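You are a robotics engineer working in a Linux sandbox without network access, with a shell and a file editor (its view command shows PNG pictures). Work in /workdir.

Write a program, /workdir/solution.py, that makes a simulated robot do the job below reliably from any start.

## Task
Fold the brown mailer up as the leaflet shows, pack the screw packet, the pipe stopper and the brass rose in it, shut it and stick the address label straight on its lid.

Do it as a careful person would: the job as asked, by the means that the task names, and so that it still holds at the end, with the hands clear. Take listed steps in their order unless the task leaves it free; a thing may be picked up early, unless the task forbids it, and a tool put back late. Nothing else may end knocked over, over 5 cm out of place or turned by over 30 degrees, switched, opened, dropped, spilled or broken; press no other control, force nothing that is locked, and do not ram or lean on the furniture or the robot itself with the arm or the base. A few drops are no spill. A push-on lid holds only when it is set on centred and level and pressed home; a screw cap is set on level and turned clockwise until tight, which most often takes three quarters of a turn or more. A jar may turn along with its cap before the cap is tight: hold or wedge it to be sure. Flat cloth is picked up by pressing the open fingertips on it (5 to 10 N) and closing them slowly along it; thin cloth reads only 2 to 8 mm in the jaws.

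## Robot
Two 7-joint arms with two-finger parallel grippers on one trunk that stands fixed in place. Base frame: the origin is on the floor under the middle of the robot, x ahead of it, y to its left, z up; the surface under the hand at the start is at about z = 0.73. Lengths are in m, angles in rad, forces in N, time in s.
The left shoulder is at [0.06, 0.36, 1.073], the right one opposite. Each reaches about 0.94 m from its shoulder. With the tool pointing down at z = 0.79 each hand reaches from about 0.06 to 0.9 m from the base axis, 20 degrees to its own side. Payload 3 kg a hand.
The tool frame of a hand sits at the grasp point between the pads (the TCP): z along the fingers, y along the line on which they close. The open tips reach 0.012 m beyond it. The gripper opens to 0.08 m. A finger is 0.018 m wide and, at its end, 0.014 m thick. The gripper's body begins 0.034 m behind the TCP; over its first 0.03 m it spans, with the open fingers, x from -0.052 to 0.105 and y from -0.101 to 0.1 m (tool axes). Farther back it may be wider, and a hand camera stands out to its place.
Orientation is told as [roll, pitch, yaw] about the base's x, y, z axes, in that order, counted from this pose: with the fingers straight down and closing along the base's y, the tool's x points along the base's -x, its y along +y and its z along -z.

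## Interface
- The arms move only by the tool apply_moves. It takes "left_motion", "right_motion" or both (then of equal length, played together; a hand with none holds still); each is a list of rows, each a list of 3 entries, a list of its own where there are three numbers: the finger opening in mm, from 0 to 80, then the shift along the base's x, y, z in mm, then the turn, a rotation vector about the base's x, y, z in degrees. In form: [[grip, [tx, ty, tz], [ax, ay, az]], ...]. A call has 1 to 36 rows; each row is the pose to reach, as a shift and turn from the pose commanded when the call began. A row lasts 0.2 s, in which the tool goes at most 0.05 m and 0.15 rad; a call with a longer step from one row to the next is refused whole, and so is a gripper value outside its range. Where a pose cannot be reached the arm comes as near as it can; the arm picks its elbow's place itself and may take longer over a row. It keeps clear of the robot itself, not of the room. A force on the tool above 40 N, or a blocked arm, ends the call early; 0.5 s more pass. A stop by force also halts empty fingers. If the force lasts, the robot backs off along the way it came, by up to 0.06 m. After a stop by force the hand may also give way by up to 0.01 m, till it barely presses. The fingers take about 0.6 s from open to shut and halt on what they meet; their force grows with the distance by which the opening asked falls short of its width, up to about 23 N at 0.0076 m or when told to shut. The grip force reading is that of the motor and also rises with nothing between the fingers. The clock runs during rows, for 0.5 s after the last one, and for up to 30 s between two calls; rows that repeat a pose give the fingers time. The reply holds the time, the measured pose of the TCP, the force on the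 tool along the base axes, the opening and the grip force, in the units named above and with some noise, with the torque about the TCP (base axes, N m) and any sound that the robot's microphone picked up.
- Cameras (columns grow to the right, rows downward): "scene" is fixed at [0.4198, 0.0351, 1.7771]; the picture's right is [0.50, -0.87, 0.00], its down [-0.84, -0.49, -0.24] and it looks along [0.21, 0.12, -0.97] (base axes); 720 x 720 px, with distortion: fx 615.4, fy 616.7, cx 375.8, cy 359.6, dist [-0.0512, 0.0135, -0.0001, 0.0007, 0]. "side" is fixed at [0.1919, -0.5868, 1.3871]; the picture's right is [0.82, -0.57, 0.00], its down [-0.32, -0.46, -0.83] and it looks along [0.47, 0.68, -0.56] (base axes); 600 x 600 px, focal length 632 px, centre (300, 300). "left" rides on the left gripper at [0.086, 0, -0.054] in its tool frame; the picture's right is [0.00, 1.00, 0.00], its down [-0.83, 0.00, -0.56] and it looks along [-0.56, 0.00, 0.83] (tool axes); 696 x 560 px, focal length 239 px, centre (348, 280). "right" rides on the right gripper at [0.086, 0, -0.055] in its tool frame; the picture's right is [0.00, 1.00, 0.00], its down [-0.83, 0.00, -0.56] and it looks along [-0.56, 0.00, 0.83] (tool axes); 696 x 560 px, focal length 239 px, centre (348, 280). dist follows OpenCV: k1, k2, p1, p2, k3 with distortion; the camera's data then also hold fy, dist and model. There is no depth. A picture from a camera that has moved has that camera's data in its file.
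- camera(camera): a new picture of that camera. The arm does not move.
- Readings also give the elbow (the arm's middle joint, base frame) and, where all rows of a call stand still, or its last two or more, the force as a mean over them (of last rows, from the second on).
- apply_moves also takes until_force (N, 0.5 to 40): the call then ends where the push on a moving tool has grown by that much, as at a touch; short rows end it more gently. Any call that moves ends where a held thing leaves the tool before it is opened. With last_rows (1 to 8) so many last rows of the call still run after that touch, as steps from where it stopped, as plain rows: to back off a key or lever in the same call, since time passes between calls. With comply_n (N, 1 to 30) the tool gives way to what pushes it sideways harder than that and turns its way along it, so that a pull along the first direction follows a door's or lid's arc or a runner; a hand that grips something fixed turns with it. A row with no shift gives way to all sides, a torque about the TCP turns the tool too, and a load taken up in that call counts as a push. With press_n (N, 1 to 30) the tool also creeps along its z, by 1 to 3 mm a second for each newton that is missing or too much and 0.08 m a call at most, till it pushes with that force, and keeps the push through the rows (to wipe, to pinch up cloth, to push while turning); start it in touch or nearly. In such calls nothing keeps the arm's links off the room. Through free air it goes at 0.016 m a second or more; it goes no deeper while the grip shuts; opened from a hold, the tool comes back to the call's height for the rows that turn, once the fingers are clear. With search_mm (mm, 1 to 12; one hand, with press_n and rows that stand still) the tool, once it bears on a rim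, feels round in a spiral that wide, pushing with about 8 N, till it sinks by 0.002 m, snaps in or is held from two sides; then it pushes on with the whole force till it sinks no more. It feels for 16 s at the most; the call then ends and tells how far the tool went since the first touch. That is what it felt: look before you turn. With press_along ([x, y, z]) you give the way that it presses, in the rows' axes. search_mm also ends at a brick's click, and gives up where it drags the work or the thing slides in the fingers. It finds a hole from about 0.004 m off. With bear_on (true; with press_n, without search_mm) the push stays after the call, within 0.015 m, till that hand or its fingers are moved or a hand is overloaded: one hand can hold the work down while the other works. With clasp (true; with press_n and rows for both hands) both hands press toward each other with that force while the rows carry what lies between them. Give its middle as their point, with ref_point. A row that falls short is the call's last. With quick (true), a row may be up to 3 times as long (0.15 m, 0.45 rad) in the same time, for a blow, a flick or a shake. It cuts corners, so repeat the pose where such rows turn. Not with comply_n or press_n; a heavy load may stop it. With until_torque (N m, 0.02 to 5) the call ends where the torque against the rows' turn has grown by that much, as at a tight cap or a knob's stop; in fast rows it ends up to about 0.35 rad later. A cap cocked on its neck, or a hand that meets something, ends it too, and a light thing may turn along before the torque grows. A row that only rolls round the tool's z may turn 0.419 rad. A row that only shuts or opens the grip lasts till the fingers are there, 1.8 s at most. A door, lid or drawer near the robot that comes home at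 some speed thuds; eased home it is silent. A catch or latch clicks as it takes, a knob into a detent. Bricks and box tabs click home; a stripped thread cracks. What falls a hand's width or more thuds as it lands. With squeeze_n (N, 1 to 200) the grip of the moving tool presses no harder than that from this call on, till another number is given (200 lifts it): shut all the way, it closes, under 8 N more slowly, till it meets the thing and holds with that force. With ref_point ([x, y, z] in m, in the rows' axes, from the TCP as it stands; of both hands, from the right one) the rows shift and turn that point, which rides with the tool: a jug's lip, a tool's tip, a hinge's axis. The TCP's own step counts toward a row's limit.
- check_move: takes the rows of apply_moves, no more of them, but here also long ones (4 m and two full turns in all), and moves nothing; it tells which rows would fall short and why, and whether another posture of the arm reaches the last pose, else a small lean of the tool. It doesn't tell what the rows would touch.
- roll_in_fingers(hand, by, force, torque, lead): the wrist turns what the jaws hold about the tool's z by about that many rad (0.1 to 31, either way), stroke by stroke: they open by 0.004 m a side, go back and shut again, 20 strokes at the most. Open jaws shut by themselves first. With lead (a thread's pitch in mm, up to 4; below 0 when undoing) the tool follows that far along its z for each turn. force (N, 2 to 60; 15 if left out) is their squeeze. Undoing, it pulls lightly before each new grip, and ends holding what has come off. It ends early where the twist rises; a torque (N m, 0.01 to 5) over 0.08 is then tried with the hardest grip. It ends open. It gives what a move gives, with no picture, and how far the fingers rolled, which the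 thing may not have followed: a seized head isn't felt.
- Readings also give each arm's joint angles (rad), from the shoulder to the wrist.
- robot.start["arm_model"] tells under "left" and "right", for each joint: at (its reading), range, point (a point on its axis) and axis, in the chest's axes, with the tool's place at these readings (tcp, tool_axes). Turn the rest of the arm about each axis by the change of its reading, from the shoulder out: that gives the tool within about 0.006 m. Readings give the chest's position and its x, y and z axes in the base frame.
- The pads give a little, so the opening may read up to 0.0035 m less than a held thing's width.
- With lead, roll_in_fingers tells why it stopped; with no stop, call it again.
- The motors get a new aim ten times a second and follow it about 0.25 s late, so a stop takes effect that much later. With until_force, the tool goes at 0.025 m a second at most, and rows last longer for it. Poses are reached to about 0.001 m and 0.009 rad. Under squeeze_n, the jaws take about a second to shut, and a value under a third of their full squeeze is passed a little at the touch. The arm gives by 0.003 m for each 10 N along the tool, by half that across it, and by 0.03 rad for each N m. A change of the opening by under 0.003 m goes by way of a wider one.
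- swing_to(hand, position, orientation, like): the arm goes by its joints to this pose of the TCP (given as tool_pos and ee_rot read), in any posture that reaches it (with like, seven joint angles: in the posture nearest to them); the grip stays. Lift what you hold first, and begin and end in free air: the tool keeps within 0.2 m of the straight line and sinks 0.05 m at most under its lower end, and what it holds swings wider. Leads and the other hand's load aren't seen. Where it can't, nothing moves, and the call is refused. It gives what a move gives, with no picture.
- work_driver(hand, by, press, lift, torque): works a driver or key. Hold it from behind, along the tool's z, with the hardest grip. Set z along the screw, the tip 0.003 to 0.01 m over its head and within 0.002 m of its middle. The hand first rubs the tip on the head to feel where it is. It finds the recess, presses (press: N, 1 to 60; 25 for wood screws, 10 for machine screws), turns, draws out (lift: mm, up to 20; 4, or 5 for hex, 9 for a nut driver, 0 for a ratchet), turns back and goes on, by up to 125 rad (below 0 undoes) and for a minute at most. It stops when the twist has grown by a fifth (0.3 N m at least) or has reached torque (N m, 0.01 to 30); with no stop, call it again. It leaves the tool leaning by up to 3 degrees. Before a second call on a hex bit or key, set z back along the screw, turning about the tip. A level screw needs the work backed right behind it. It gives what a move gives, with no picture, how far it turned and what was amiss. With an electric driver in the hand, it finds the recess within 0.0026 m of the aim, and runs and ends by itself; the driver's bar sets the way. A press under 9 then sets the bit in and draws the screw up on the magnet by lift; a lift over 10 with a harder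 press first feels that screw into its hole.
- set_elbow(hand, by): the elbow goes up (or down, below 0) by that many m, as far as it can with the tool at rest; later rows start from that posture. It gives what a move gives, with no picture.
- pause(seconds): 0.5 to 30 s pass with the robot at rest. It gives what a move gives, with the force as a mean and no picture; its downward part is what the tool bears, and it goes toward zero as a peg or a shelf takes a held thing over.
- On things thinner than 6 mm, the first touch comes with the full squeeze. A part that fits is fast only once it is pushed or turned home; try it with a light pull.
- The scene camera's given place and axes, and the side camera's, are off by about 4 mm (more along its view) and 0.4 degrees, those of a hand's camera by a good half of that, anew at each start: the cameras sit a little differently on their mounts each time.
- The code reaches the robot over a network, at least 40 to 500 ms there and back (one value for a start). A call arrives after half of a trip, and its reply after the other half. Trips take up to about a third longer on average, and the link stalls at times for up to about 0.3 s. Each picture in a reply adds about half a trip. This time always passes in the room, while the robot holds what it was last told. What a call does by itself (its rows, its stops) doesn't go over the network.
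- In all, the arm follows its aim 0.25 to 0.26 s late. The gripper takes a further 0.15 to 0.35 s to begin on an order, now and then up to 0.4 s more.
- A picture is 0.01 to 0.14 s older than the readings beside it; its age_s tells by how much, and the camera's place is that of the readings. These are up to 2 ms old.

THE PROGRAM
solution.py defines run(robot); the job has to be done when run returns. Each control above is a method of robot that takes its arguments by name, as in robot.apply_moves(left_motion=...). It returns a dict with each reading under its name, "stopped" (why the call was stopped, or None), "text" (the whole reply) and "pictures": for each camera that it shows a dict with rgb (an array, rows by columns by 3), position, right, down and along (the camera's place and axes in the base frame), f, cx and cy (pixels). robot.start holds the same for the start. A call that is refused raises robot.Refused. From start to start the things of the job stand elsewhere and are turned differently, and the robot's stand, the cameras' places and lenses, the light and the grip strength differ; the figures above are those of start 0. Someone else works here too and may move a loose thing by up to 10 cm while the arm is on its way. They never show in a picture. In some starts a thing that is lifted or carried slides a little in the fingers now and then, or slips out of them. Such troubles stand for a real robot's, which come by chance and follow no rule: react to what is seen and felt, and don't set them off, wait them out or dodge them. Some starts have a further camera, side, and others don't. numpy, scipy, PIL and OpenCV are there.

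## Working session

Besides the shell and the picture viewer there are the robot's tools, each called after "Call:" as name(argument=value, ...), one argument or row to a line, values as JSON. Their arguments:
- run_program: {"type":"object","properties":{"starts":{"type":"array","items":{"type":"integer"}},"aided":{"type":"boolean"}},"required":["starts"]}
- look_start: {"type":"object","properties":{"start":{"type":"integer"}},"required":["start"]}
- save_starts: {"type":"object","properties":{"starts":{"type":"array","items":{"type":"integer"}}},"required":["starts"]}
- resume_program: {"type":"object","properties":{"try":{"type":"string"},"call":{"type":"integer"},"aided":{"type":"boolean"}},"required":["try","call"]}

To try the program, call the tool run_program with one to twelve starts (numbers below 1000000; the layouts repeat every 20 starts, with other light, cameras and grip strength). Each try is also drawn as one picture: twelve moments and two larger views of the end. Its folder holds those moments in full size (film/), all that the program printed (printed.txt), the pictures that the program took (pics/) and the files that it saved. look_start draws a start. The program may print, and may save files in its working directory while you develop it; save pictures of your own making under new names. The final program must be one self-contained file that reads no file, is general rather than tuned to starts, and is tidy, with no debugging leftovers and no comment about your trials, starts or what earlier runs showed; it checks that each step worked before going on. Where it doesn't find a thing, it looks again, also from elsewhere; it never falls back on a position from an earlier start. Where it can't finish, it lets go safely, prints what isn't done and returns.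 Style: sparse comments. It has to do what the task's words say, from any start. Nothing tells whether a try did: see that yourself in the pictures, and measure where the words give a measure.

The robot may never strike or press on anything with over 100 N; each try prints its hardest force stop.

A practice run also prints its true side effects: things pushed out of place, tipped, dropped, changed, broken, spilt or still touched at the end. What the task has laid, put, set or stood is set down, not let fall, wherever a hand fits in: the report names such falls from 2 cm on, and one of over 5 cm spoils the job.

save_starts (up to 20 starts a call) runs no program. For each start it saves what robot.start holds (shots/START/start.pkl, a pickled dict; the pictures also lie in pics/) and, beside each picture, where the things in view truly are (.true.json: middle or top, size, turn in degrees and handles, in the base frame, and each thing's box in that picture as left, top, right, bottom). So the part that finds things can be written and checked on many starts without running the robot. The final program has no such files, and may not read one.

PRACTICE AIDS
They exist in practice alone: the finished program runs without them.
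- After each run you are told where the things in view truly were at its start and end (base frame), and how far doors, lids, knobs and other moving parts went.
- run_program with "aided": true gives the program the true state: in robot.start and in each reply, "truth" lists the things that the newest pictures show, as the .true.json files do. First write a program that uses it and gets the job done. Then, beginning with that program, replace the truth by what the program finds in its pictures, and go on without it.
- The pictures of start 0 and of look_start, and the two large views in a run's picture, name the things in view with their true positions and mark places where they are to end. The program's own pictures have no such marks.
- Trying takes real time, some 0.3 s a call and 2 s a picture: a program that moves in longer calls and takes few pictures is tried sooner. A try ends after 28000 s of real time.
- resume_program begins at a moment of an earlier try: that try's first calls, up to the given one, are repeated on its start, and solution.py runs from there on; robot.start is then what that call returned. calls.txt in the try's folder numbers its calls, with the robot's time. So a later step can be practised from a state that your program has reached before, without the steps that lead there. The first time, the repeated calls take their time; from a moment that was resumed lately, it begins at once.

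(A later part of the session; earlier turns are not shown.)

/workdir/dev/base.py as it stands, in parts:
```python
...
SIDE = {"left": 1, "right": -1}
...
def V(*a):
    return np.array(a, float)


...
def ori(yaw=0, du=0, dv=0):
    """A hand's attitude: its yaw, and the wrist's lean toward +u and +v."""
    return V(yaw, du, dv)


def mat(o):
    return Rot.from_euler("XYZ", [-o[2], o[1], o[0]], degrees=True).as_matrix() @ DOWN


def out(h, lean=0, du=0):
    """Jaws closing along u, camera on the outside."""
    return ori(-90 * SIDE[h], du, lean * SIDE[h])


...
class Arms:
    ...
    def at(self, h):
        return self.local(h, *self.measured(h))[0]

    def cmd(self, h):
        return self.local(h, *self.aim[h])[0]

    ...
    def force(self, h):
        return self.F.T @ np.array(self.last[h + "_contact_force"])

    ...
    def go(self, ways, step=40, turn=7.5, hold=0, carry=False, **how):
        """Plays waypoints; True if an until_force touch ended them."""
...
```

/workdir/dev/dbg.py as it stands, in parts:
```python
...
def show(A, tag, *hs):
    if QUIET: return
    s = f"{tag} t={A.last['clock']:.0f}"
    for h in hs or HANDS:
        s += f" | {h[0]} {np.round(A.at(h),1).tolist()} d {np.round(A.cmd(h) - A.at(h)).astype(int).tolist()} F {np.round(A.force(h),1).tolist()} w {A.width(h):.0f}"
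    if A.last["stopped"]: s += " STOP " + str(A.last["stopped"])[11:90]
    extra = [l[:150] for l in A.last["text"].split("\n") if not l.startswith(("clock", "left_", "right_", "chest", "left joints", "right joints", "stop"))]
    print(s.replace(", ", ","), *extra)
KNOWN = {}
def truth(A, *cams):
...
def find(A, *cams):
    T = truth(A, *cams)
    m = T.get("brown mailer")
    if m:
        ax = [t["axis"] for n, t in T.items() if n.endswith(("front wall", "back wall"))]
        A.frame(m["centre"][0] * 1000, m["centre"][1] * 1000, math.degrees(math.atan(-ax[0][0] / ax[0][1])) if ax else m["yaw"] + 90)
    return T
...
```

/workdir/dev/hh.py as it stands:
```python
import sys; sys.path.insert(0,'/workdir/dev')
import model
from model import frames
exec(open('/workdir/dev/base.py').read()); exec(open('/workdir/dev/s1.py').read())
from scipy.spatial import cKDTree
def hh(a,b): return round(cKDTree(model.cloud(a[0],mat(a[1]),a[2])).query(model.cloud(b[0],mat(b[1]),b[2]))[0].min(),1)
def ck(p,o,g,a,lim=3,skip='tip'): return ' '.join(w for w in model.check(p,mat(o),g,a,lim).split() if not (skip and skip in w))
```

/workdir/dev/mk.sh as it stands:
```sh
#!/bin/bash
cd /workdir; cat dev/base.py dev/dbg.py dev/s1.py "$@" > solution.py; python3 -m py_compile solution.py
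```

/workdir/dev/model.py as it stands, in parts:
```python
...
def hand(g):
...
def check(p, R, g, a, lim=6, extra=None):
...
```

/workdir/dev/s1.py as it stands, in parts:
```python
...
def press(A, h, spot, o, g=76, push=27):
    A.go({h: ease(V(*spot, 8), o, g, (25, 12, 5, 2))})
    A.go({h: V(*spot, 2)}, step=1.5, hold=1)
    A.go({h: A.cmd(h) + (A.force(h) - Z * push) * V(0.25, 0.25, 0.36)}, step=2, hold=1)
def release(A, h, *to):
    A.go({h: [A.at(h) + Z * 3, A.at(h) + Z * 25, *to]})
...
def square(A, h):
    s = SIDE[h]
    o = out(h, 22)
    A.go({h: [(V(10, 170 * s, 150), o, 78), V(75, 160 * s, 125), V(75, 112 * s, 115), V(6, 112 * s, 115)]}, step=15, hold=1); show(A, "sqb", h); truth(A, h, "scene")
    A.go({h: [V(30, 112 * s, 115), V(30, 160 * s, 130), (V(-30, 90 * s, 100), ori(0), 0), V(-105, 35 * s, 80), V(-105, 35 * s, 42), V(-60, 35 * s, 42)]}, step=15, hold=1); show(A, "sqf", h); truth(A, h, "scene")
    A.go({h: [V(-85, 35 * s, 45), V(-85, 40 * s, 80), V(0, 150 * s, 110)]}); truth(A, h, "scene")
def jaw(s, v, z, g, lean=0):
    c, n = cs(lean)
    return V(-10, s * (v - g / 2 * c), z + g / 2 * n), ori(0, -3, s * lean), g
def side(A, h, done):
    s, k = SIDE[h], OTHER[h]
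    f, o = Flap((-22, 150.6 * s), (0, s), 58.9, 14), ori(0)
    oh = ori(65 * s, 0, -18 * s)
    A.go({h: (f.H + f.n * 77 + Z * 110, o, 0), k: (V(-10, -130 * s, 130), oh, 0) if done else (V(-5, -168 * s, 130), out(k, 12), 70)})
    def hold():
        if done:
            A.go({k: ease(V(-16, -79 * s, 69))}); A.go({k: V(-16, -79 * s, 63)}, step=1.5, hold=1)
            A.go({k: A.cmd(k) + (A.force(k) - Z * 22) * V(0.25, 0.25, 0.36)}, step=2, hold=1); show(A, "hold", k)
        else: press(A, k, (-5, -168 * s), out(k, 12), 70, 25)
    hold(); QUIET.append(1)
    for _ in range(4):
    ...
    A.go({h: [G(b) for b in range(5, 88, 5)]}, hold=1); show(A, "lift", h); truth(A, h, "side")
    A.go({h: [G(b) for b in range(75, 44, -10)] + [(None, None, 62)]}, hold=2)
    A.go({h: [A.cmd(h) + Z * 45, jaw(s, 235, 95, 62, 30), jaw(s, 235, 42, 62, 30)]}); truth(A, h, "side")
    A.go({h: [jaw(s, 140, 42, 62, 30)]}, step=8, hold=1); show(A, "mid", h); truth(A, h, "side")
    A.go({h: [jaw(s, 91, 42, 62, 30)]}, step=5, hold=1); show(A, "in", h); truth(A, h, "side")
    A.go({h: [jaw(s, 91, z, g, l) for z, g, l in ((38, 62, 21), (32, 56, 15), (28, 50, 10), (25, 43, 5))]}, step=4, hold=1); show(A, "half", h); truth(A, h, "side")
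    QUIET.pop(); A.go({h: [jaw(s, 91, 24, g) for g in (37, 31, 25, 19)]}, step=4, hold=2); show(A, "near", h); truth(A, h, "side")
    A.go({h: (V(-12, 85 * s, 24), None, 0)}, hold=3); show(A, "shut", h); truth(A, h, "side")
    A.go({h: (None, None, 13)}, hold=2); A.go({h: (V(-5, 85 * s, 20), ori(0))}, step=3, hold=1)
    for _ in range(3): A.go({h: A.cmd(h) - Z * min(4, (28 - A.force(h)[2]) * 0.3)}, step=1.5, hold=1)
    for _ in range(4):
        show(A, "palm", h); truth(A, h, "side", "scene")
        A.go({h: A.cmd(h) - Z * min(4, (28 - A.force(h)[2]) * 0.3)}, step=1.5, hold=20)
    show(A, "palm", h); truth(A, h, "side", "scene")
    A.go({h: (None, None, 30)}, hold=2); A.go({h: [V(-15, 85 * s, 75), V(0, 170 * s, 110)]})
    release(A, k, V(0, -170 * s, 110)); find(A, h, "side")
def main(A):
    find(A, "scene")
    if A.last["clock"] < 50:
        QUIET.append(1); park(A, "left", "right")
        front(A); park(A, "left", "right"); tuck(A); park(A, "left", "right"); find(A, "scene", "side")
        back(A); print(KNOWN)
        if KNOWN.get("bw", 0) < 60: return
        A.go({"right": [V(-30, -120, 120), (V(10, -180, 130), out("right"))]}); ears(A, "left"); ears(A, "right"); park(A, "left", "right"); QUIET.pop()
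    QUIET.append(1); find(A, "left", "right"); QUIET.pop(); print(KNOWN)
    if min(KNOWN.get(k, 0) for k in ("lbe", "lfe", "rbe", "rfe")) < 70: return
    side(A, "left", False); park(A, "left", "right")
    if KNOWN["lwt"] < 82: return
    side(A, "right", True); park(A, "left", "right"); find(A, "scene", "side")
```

View /tmp/m.png

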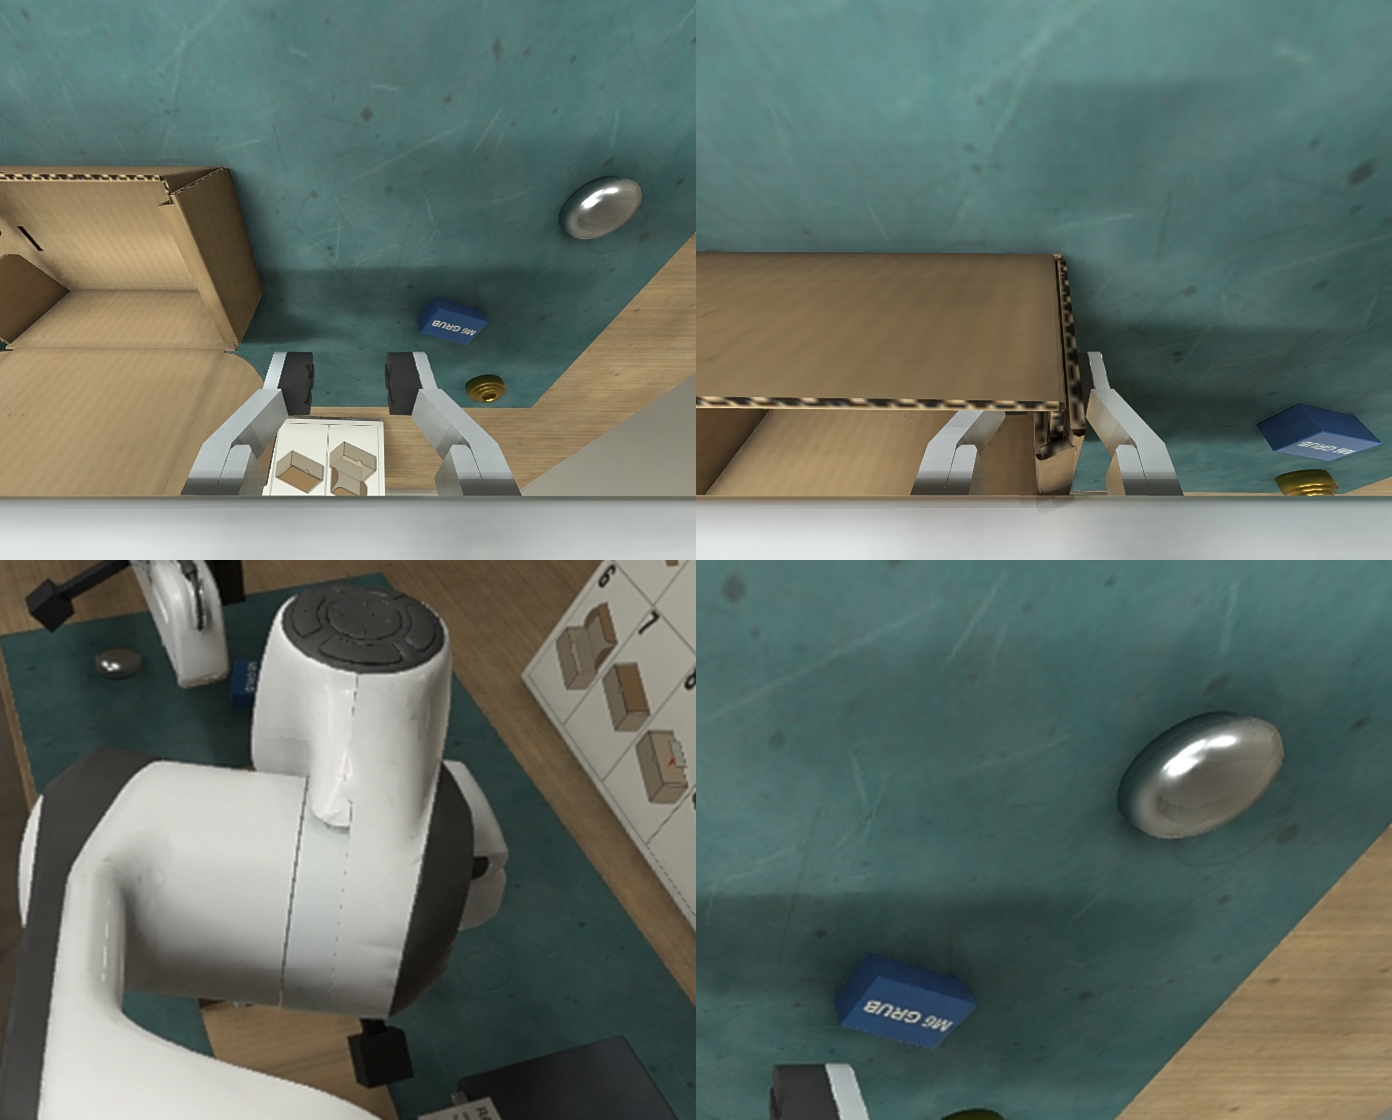

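```bash
cd /workdir; python3 - <<'E'
s=open('/workdir/dev/s1.py').read()
a=s.index("    A.go({h: (None, None, 13)}, hold=2)"); b=s.index("    A.go({h: (None, None, 30)}")
s=s[:a]+'''    A.go({h: (V(-5, 85.5 * s, 22), ori(0))}, hold=3, squeeze_n=4); show(A, "light", h)
    if not done:
        release(A, k, V(0, -180 * s, 110)); square(A, k)
    for _ in range(4):
        A.go({h: A.cmd(h) - Z * min(5, (25 - A.force(h)[2]) * 0.3)}, step=1.5, hold=2); show(A, "palm", h); truth(A, h, "side", "scene")
    A.go({h: A.at(h) + Z}, squeeze_n=200)
'''+s[b:]
s=s.replace('''    release(A, k, V(0, -170 * s, 110)); find(A, h, "side")''','''    if done: release(A, k, V(0, -170 * s, 110))
    find(A, h, "side")''')
a=s.index("    A.go({h: [V(30, 112 * s, 115)"); b=s.index("def jaw")
s=s[:a]+'''    A.go({h: [V(30, 112 * s, 115), V(30, 160 * s, 130), (V(-30, 140 * s, 100), out(h, 10), 0), V(-100, 70 * s, 80), V(-100, 60 * s, 42), V(-64, 60 * s, 42)]}, step=15, hold=1); show(A, "sqf", h); truth(A, h, "scene")
    A.go({h: [V(-90, 60 * s, 45), V(-90, 70 * s, 80), V(0, 170 * s, 110)]}); truth(A, h, "scene")
'''+s[b:]
open('/workdir/dev/s1.py','w').write(s)
E
dev/mk.sh
```

```text
(no output)
```

Call:
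resume_program(
  try="055_start8",
  call=171,
  aided=true,
)

```text
start 8: the program ran to its end; ended at 412 s after 80 calls; force stops 1, the hardest at 40 N; side effects: none; picture: runs/060_start8/film.png
truly, at the start (base frame, m): brown mailer middle [0.438, -0.04, 0.743], turned -90.0 degrees; screw packet middle [0.523, 0.224, 0.75], turned -109.0 degrees; brown mailer inside top [0.442, -0.04, 0.745], turned -90.0 degrees; pipe stopper middle [0.415, 0.3, 0.75], turned -7.0 degrees; brass rose middle [0.649, 0.3, 0.75], turned -109.0 degrees; address label middle [0.493, -0.34, 0.817], turned -90.0 degrees; brown mailer left inner wall middle [0.438, 0.143, 0.743], turned to -0.0 degrees (shut 90.0, open 0.0); brown mailer right lid wing middle [0.599, -0.138, 0.743], turned to 0.0 degrees (shut 90.0, open 0.0); brown mailer left wall top middle [0.438, 0.111, 0.743], turned to -0.0 degrees (shut 90.0, open 0.0); brown mailer right back ear middle [0.518, -0.147, 0.743], turned to 0.0 degrees (shut 90.0, open 0.0); label feeder middle [0.554, -0.34, 0.779], turned -90.0 degrees; brown mailer left outer wall middle [0.438, 0.078, 0.743], turned to 0.0 degrees (shut 90.0, open 0.0); brown mailer lid middle [0.598, -0.04, 0.743], turned to -0.0 degrees (shut 90.0, open 0.0); brown mailer tuck flap middle [0.674, -0.04, 0.743], turned to -0.0 degrees (shut 90.0, open 0.0); brown mailer left back ear middle [0.518, 0.068, 0.743], turned to 0.0 degrees (shut 90.0, open 0.0); brown mailer back wall middle [0.519, -0.04, 0.743], turned to -0.0 degrees (shut 90.0, open 0.0)
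truly, at the end (base frame, m): brown mailer middle [0.445, -0.045, 0.743], turned -91.0 degrees; screw packet middle [0.523, 0.224, 0.75], turned -109.0 degrees; brown mailer inside top [0.449, -0.045, 0.745], turned -91.0 degrees; pipe stopper middle [0.415, 0.3, 0.75], turned -7.0 degrees; brass rose middle [0.649, 0.3, 0.75], turned -109.0 degrees; address label middle [0.493, -0.34, 0.817], turned -90.0 degrees; brown mailer left wall top middle [0.447, 0.04, 0.803], turned to 90.0 degrees (shut 90.0, open 0.0); brown mailer left lid wing middle [0.505, 0.053, 0.852], turned to 0.3 degrees (shut 90.0, open 0.0); brown mailer left outer wall middle [0.447, 0.044, 0.773], turned to 89.5 degrees (shut 90.0, open 0.0); brown mailer left inner wall middle [0.447, 0.036, 0.774], turned to 89.3 degrees (shut 90.0, open 0.0); brown mailer left back ear middle [0.478, 0.04, 0.773], turned to 89.4 degrees (shut 90.0, open 0.0); brown mailer lid middle [0.504, -0.046, 0.852], turned to 1.3 degrees (shut 90.0, open 0.0); brown mailer right inner wall middle [0.443, -0.228, 0.744], turned to 0.4 degrees (shut 90.0, open 0.0); brown mailer front wall middle [0.393, -0.044, 0.773], turned to 89.0 degrees (shut 90.0, open 0.0); brown mailer tuck flap middle [0.493, -0.046, 0.925], turned to 31.6 degrees (shut 90.0, open 0.0); brown mailer back wall middle [0.499, -0.046, 0.773], turned to 86.0 degrees (shut 90.0, open 0.0)
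truly, parts that move: brown mailer left inner wall turns from 90 (shut) to 0 (open) degrees: -0 at the start, -4 to 110.6 on the way, 89.3 at the end; brown mailer right lid wing turns from 90 (shut) to 0 (open) degrees: 0 at the start, 0 to 5.1 on the way, 1.4 at the end; brown mailer left wall top turns from 90 (shut) to 0 (open) degrees: -0 at the start, -0.7 to 112.4 on the way, 90 at the end; brown mailer right back ear turns from 90 (shut) to 0 (open) degrees: 0 at the start, 0 to 82.5 on the way, 82.3 at the end; brown mailer left outer wall turns from 90 (shut) to 0 (open) degrees: 0 at the start, 0 to 90.7 on the way, 89.5 at the end; brown mailer lid turns from 90 (shut) to 0 (open) degrees: -0 at the start, -0 to 1.3 on the way, 1.3 at the end; brown mailer tuck flap turns from 90 (shut) to 0 (open) degrees: -0 at the start, -0 to 31.6 on the way, 31.6 at the end; brown mailer left back ear turns from 90 (shut) to 0 (open) degrees: 0 at the start, 0 to 96.2 on the way, 89.4 at the end
   T: lbe=82 lfe=84 rbe=82 rfe=85 box [438,-42,2] y0 t0
{'lbe': 82, 'lfe': 84, 'rbe': 82, 'rfe': 85}
pry 0.7 0.6 r1.2 0.6 F5
near t=359 | l [-10.5,81.5,22.9] d [1,0,1] F [0.2,-1.4,-0.5] w 20
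   T: lbe=89 lfe=89 liw=87 box [0,1,3] y-1 t1
shut t=362 | l [-11.9,86.6,23.0] d [0,-2,1] F [1.4,2.5,-0.1] w 9
   T: liw=111 lwt=69 box [0,2,2] y0 t0
light t=365 | l [-7.1,86.7,21.8] d [2,-1,0] F [-2.3,2.6,0.8] w 9
sqb t=372 | r [7.8,-112.8,116.6] d [-2,1,-2] F [1.2,-0.7,-0.5] w 78
   T: bw=87 liw=106 lwt=74 rlw=5 box [-1,0,2] y-4 t0
sqf t=379 | r [-62.8,-58.8,41.8] d [-1,-1,0] F [0.1,-0.5,0.9] w 0
   T: fw=90 box [5,1,1] y0 t0
   T: rlw=1 box [4,1,1] y-1 t0
palm t=385 | l [-4.2,85.0,18.4] d [-1,1,-1] F [0.2,1.3,5.3] w 9
   T: liw=101 lwt=79 box [6,0,1] y-1 t0
palm t=388 | l [-4.0,84.9,16.6] d [-1,1,-5] F [-1.3,3.1,13.3] w 9 heard: click
   T: liw=97 lwt=83 box [6,0,1] y-1 t0
palm t=392 | l [-3.9,84.7,15.8] d [-1,1,-7] F [0.4,5.0,19.2] w 10
   T: liw=90 lwt=90 box [6,0,2] y-1 t0
palm t=395 | l [-3.9,84.8,15.7] d [-1,1,-9] F [-0.4,2.4,22.1] w 10
   T: box [6,-1,2] y-1 t0
   T: box [7,-1,1] y-1 t0
{'lbe': 89, 'lfe': 89, 'rbe': 82, 'rfe': 85, 'lwt': 90, 'liw': 90, 'low': 89, 'row': 0, 'fw': 90, 'bw': 87, 'rlw': 1}
TROUBLE stopped in row 4 (left hand): the force on the tool passed its limit at 40 N (the readings are from after the stop); the commanded pose is now the measured one
ABORT t=411 | l [-15.2,89.3,99.5] d [0,0,0] F [0.8,-0.6,-0.5] w 10 | r [-21.5,-227.2,110.1] d [0,0,0] F [-0.5,-0.1,0.0] w 0 STOP row 4 (left hand): the force on the tool passed its limit at 40 N (the readings
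   T: tf=32 box [-1,-2,1] y-1 t0
```

```bash
cd /workdir
cat > /tmp/c.py <<'E'
exec(open('/workdir/dev/hh.py').read())
Hh=(V(-51.4,52,24),ori(-90,-3,15),3)
print(model.check(Hh[0],mat(Hh[1]),3,{'front':90,'back':87,'tuck':32,'fearL':90,'bearL':90,'outerL':90,'topL':90,'innerL':90},8))
for P in (jaw(-1,91,42,62,30),jaw(-1,91,38,62,21),jaw(-1,91,32,56,15),jaw(-1,91,28,50,10),jaw(-1,91,25,43,5),jaw(-1,91,24,37),jaw(-1,91,16,9),(V(-8,-93,95),ori(0),3)): print(hh(Hh,P),end=' ')
E
python3 /tmp/c.py
python3 - <<'E'
s=open('/workdir/dev/s1.py').read()
a=s.index("    oh = ori(65 * s"); b=s.index("        else: press(A, k, (-5, -168")
s=s[:a]+'''    A.go({h: (f.H + f.n * 77 + Z * 110, o, 0), k: (V(-51.4, -70 * s, 95), out(k, 15, -3), 30) if done else (V(-5, -168 * s, 130), out(k, 12), 70)})
    def hold():
        if done:
            A.go({k: [(V(-51.4, -62 * s, 70), None, 30), V(-51.4, -52 * s, 26), (None, None, 0)]}, step=15, hold=3)
            for _ in range(2): A.go({k: A.cmd(k) + (A.force(k) - Z * 14) * V(0.25, 0.25, 0.36)}, step=2, hold=1)
            show(A, "hold", k)
'''+s[b:]
s=s.replace('''    if done: release(A, k, V(0, -170 * s, 110))''','''    if done: A.go({k: [(A.at(k), None, 30)] * 3 + [V(-51, -70 * s, 95), V(0, -170 * s, 110)]})''')
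s=s.replace('if KNOWN["lwt"] < 82: return','if KNOWN["lwt"] < 82: return\n    find(A, "left")')
open('/workdir/dev/s1.py','w').write(s)
E
dev/mk.sh
```

```text
f+tip/front:-1.1 f+up/front:-0.1 f-tip/front:-0.1 body/front:1.8 body/topL:1.8 body/innerL:1.8 f-up/front:2.6 body/lid:5.7 body/wingL:5.7 body/fearL:5.8 body/back:6.6 body/bearL:6.9 body/outerL:6.9 f+up/innerL:7.1 f+up/topL:7.1 f-up/innerL:7.1 f-up/topL:7.1
33.5 15.6 11.3 8.9 6.9 4.8 6.6 27.5 
```

Call:
resume_program(
  try="055_start8",
  call=171,
  aided=true,
)

```text
start 8: the program ran to its end; ended at 362 s after 42 calls; force stops 1, the hardest at 40 N; side effects: parcel right inner is still touched; parcel left side is still touched; parcel left inner is still touched; picture: runs/061_start8/film.png
truly, at the start (base frame, m): brown mailer middle [0.438, -0.04, 0.743], turned -90.0 degrees; screw packet middle [0.523, 0.224, 0.75], turned -109.0 degrees; brown mailer inside top [0.442, -0.04, 0.745], turned -90.0 degrees; pipe stopper middle [0.415, 0.3, 0.75], turned -7.0 degrees; brass rose middle [0.649, 0.3, 0.75], turned -109.0 degrees; address label middle [0.493, -0.34, 0.817], turned -90.0 degrees; brown mailer left inner wall middle [0.438, 0.143, 0.743], turned to -0.0 degrees (shut 90.0, open 0.0); brown mailer right lid wing middle [0.599, -0.138, 0.743], turned to 0.0 degrees (shut 90.0, open 0.0); brown mailer left wall top middle [0.438, 0.111, 0.743], turned to -0.0 degrees (shut 90.0, open 0.0); brown mailer right back ear middle [0.518, -0.147, 0.743], turned to 0.0 degrees (shut 90.0, open 0.0); label feeder middle [0.554, -0.34, 0.779], turned -90.0 degrees; brown mailer left outer wall middle [0.438, 0.078, 0.743], turned to 0.0 degrees (shut 90.0, open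 0.0); brown mailer lid middle [0.598, -0.04, 0.743], turned to -0.0 degrees (shut 90.0, open 0.0); brown mailer tuck flap middle [0.674, -0.04, 0.743], turned to -0.0 degrees (shut 90.0, open 0.0); brown mailer left back ear middle [0.518, 0.068, 0.743], turned to 0.0 degrees (shut 90.0, open 0.0); brown mailer back wall middle [0.519, -0.04, 0.743], turned to -0.0 degrees (shut 90.0, open 0.0)
truly, at the end (base frame, m): brown mailer middle [0.439, -0.043, 0.744], turned -91.0 degrees; screw packet middle [0.523, 0.224, 0.75], turned -109.0 degrees; brown mailer inside top [0.443, -0.043, 0.745], turned -91.0 degrees; pipe stopper middle [0.415, 0.3, 0.75], turned -7.0 degrees; brass rose middle [0.649, 0.3, 0.75], turned -109.0 degrees; address label middle [0.493, -0.34, 0.817], turned -90.0 degrees; brown mailer left inner wall middle [0.44, 0.039, 0.776], turned to 110.7 degrees (shut 90.0, open 0.0); brown mailer left outer wall middle [0.44, 0.045, 0.773], turned to 89.9 degrees (shut 90.0, open 0.0); brown mailer right inner wall middle [0.437, -0.226, 0.743], turned to 0.2 degrees (shut 90.0, open 0.0); brown mailer left front ear middle [0.407, 0.042, 0.775], turned to 89.5 degrees (shut 90.0, open 0.0); brown mailer right wall top middle [0.438, -0.194, 0.743], turned to 0.1 degrees (shut 90.0, open 0.0); brown mailer left wall top middle [0.44, 0.042, 0.804], turned to 69.4 degrees (shut 90.0, open 0.0); brown mailer left back ear middle [0.474, 0.042, 0.775], turned to 89.5 degrees (shut 90.0, open 0.0); brown mailer right outer wall middle [0.438, -0.161, 0.744], turned to -0.4 degrees (shut 90.0, open 0.0); brown mailer right front ear middle [0.405, -0.13, 0.775], turned to 84.7 degrees (shut 90.0, open 0.0); brown mailer right back ear middle [0.472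, -0.131, 0.775], turned to 82.4 degrees (shut 90.0, open 0.0)
truly, parts that move: brown mailer left inner wall turns from 90 (shut) to 0 (open) degrees: -0 at the start, -4.4 to 110.7 on the way, 110.7 at the end; brown mailer right lid wing turns from 90 (shut) to 0 (open) degrees: 0 at the start, 0 to 1.5 on the way, 1.5 at the end; brown mailer left wall top turns from 90 (shut) to 0 (open) degrees: -0 at the start, -0.7 to 114.9 on the way, 69.4 at the end; brown mailer right back ear turns from 90 (shut) to 0 (open) degrees: 0 at the start, 0 to 82.5 on the way, 82.4 at the end; brown mailer left outer wall turns from 90 (shut) to 0 (open) degrees: 0 at the start, 0 to 90.3 on the way, 89.9 at the end; brown mailer lid turns from 90 (shut) to 0 (open) degrees: -0 at the start, -0 to -0 on the way, -0 at the end; brown mailer tuck flap turns from 90 (shut) to 0 (open) degrees: -0 at the start, -0 to -0 on the way, -0 at the end; brown mailer left back ear turns from 90 (shut) to 0 (open) degrees: 0 at the start, 0 to 95.1 on the way, 89.5 at the end
   T: lbe=82 lfe=84 rbe=82 rfe=85 box [438,-42,2] y0 t0
{'lbe': 82, 'lfe': 84, 'rbe': 82, 'rfe': 85}
pry 0.4 0.7 r1.5 0.7 F4
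near t=358 | l [-9.8,80.5,24.6] d [0,1,-1] F [-0.7,-1.0,-0.1] w 19
   T: lbe=89 lfe=89 liw=91 lwt=76 box [0,-1,2] y-1 t0
{'lbe': 89, 'lfe': 89, 'rbe': 82, 'rfe': 85, 'liw': 91, 'lwt': 76, 'low': 89, 'row': 0, 'fw': 81}
TROUBLE stopped in row 3 (right hand): the force on the tool passed its limit at 40 N (the readings are from after the stop); the commanded pose is now the measured one
ABORT t=360 | l [-11.6,83.0,24.9] d [0,0,0] F [0.1,0.8,0.9] w 9 | r [-3.1,-171.1,5.1] d [0,0,0] F [-0.1,-0.9,1.6] w 70 STOP row 3 (right hand): the force on the tool passed its limit at 40 N (the reading
   T: liw=111 lwt=69 box [-1,-2,2] y-1 t0
```

```bash
cd /workdir; ls; ls dev runs | head -120; cat dev/base.py
```

```text
__pycache__
dev
pics
runs
shots
solution.py
start0
dev:
a.png
b.png
base.py
base_old.py
clear.py
dbg.py
e1.py
e2.py
e3.py
geo.py
hh.py
ik.py
lib2.py
m0.png
m1.png
mk.sh
model.py
mont.py
ortho.py
p.sh
s1.py
summ.py
swivel.py
x_pry.py

runs:
002_start7
003_start7
004_start7
005_start7
006_start7
007_start7
008_start7
009_start7
010_start7
011_start14
012_start14
013_start7
014_start7
015_start7
016_start7
017_start7
018_start7
019_start7
020_start7
021_start7
022_start7
023_start7
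024_start7
025_start7
026_start7
027_start7
028_start8
029_start8
030_start8
031_start8
032_start8
033_start8
034_start8
035_start8
036_start8
037_start8
038_start8
039_start8
040_start8
041_start8
042_start8
043_start8
044_start8
045_start8
046_start8
047_start8
048_start8
049_start8
050_start8
051_start8
052_start8
053_start8
054_start8
055_start8
056_start8
057_start8
058_start8
059_start8
060_start8
061_start8
import math, re
import numpy as np, cv2
from scipy.spatial.transform import Rotation as Rot

X, Y, Z = np.eye(3)
DOWN = np.diag([-1.0, 1.0, -1.0])
TIP = 12.0
ELBOW_OUT = [-1.2, 1.05, 1.4, 2.4, -1.3, 1.15, -0.4]
HANDS = ("left", "right")
SIDE = {"left": 1, "right": -1}
OTHER = {"left": "right", "right": "left"}


def V(*a):
    return np.array(a, float)


def cs(deg):
    return math.cos(math.radians(deg)), math.sin(math.radians(deg))


def rot(axis, deg):
    return Rot.from_rotvec(np.asarray(axis, float) * math.radians(deg)).as_matrix()


def ori(yaw=0, du=0, dv=0):
    """A hand's attitude: its yaw, and the wrist's lean toward +u and +v."""
    return V(yaw, du, dv)


def mat(o):
    return Rot.from_euler("XYZ", [-o[2], o[1], o[0]], degrees=True).as_matrix() @ DOWN


def out(h, lean=0, du=0):
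    """Jaws closing along u, camera on the outside."""
    return ori(-90 * SIDE[h], du, lean * SIDE[h])


class Trouble(Exception):
    pass


class Arms:
    """Moves the fingertips in the mailer's frame (mm): u toward the lid, v left, z up from the board."""

    def __init__(self, robot):
        self.robot, self.last = robot, robot.start
        self.O, self.F = V(0, 0, 742), np.eye(3)
        self.aim, self.grip = {}, {}
        for h in HANDS:
            self.aim[h] = self.measured(h)
            self.sync(h)
            self.grip[h] = min(80.0, self.width(h))

    def frame(self, x, y, yaw):
        self.O, self.F = V(x, y, self.O[2]), rot(Z, yaw)

    def measured(self, h):
        R = Rot.from_euler("xyz", self.last[h + "_ee_rot"]).as_matrix() @ DOWN
        return 1000 * np.array(self.last[h + "_tool_pos"]), R

    def local(self, h, p, R):
        a = Rot.from_matrix(self.F.T @ R @ DOWN).as_euler("XYZ", degrees=True)
        yaw = a[2] - 360 * round((a[2] + 70 * SIDE[h]) / 360)
        return self.F.T @ (p + R[:, 2] * TIP - self.O), ori(yaw, a[1], -a[0])

    def at(self, h):
        return self.local(h, *self.measured(h))[0]

    def cmd(self, h):
        return self.local(h, *self.aim[h])[0]

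    def attitude(self, h):
        return self.local(h, *self.aim[h])[1]

    def force(self, h):
        return self.F.T @ np.array(self.last[h + "_contact_force"])

    def width(self, h):
        return 1000 * self.last[h + "_gripper_width"]

    def sync(self, h):
        """Takes the aim from the readings, allowing for the arm's give."""
        p, R = self.measured(h)
        f, z = np.array(self.last[h + "_contact_force"]), R[:, 2]
        if Rot.from_matrix(R @ self.aim[h][1].T).magnitude() < 0.04:
            R = self.aim[h][1]
        self.aim[h] = p - 0.15 * (f + z * (f @ z)), R

    def elbow_out(self, h):
        """Swings the elbow to the side, which keeps the wrist away from its singular pose."""
        p, R = self.aim[h]
        self.last = self.robot.swing_to(hand=h, position=(p / 1000).tolist(), like=ELBOW_OUT,
                                        orientation=Rot.from_matrix(R @ DOWN).as_euler("xyz").tolist())

    def rows(self, ways, step, turn):
        """Cuts waypoints (place[, attitude[, opening]]; None keeps a value) into rows."""
        now = {h: (*self.local(h, *self.aim[h]), self.grip[h]) for h in ways}
        rows = {h: [] for h in ways}
        for k in range(max(map(len, ways.values()))):
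            to, n = {}, 1
            for h, way in ways.items():
                w = way[k] if k < len(way) else ()
                w = (w if isinstance(w, tuple) else (w,)) + (None,) * 3
                to[h] = [a if b is None else b for a, b in zip(now[h], w)]
                angle = np.linalg.norm(to[h][1] - now[h][1])
                n = max(n, math.ceil(np.linalg.norm(to[h][0] - now[h][0]) / step - 1e-6), math.ceil(angle / turn - 1e-6))
            for h in ways:
                for t in np.arange(1, n + 1) / n:
                    p, o = (a + (b - a) * t for a, b in zip(now[h][:2], to[h]))
                    R = self.F @ mat(o)
                    rows[h].append((self.O + self.F @ p - R[:, 2] * TIP, R, to[h][2]))
            now = to
        return rows

    def go(self, ways, step=40, turn=7.5, hold=0, carry=False, **how):
        """Plays waypoints; True if an until_force touch ended them."""
        rows = self.rows({h: w if isinstance(w, list) else [w] for h, w in ways.items()}, step, turn)
        rows = {h: r + [r[-1]] * hold for h, r in rows.items()}
        if "press_along" in how:
            how["press_along"] = (self.F @ how["press_along"]).tolist()
        for _ in range(20):
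            motion, aims = {}, dict(self.aim)
            for h, r in rows.items():
                p0, R0 = self.aim[h]
                motion[h + "_motion"] = [[float(g), (p - p0).tolist(), Rot.from_matrix(R @ R0.T).as_rotvec(degrees=True).tolist()]
                                         for p, R, g in r[:36]]
            self.last = self.robot.apply_moves(**motion, **how)
            stop = self.last["stopped"] or ""
            row = re.search(r"in row (\d+)", stop)
            done = min(int(row[1]) if row else 36, len(r))
            for h, r in rows.items():
                self.aim[h], self.grip[h] = r[done - 1][:2], r[done - 1][2]
            for h in HANDS if stop else rows if "press_n" in how else ():
                self.sync(h)
            if "until_force" in how and "changed by" in stop:
                return True
            if "held thing" in stop and not carry:
                # Card that snaps between the jaws reads as a lost hold.
                left = {h: r[done - 1:] for h, r in rows.items()}
                rows = {h: left.get(h, [(*aims[h], self.grip[h])] * (len(r) - done + 1)) for h in HANDS}
                continue
            if stop or any(np.linalg.norm(self.measured(h)[0] - self.aim[h][0]) > 22 for h in rows):
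                raise Trouble(stop or "a pose was out of reach")
            if done == len(r):
                return False
            rows = {h: r[done:] for h, r in rows.items()}
        raise Trouble("a move kept being cut short")
```

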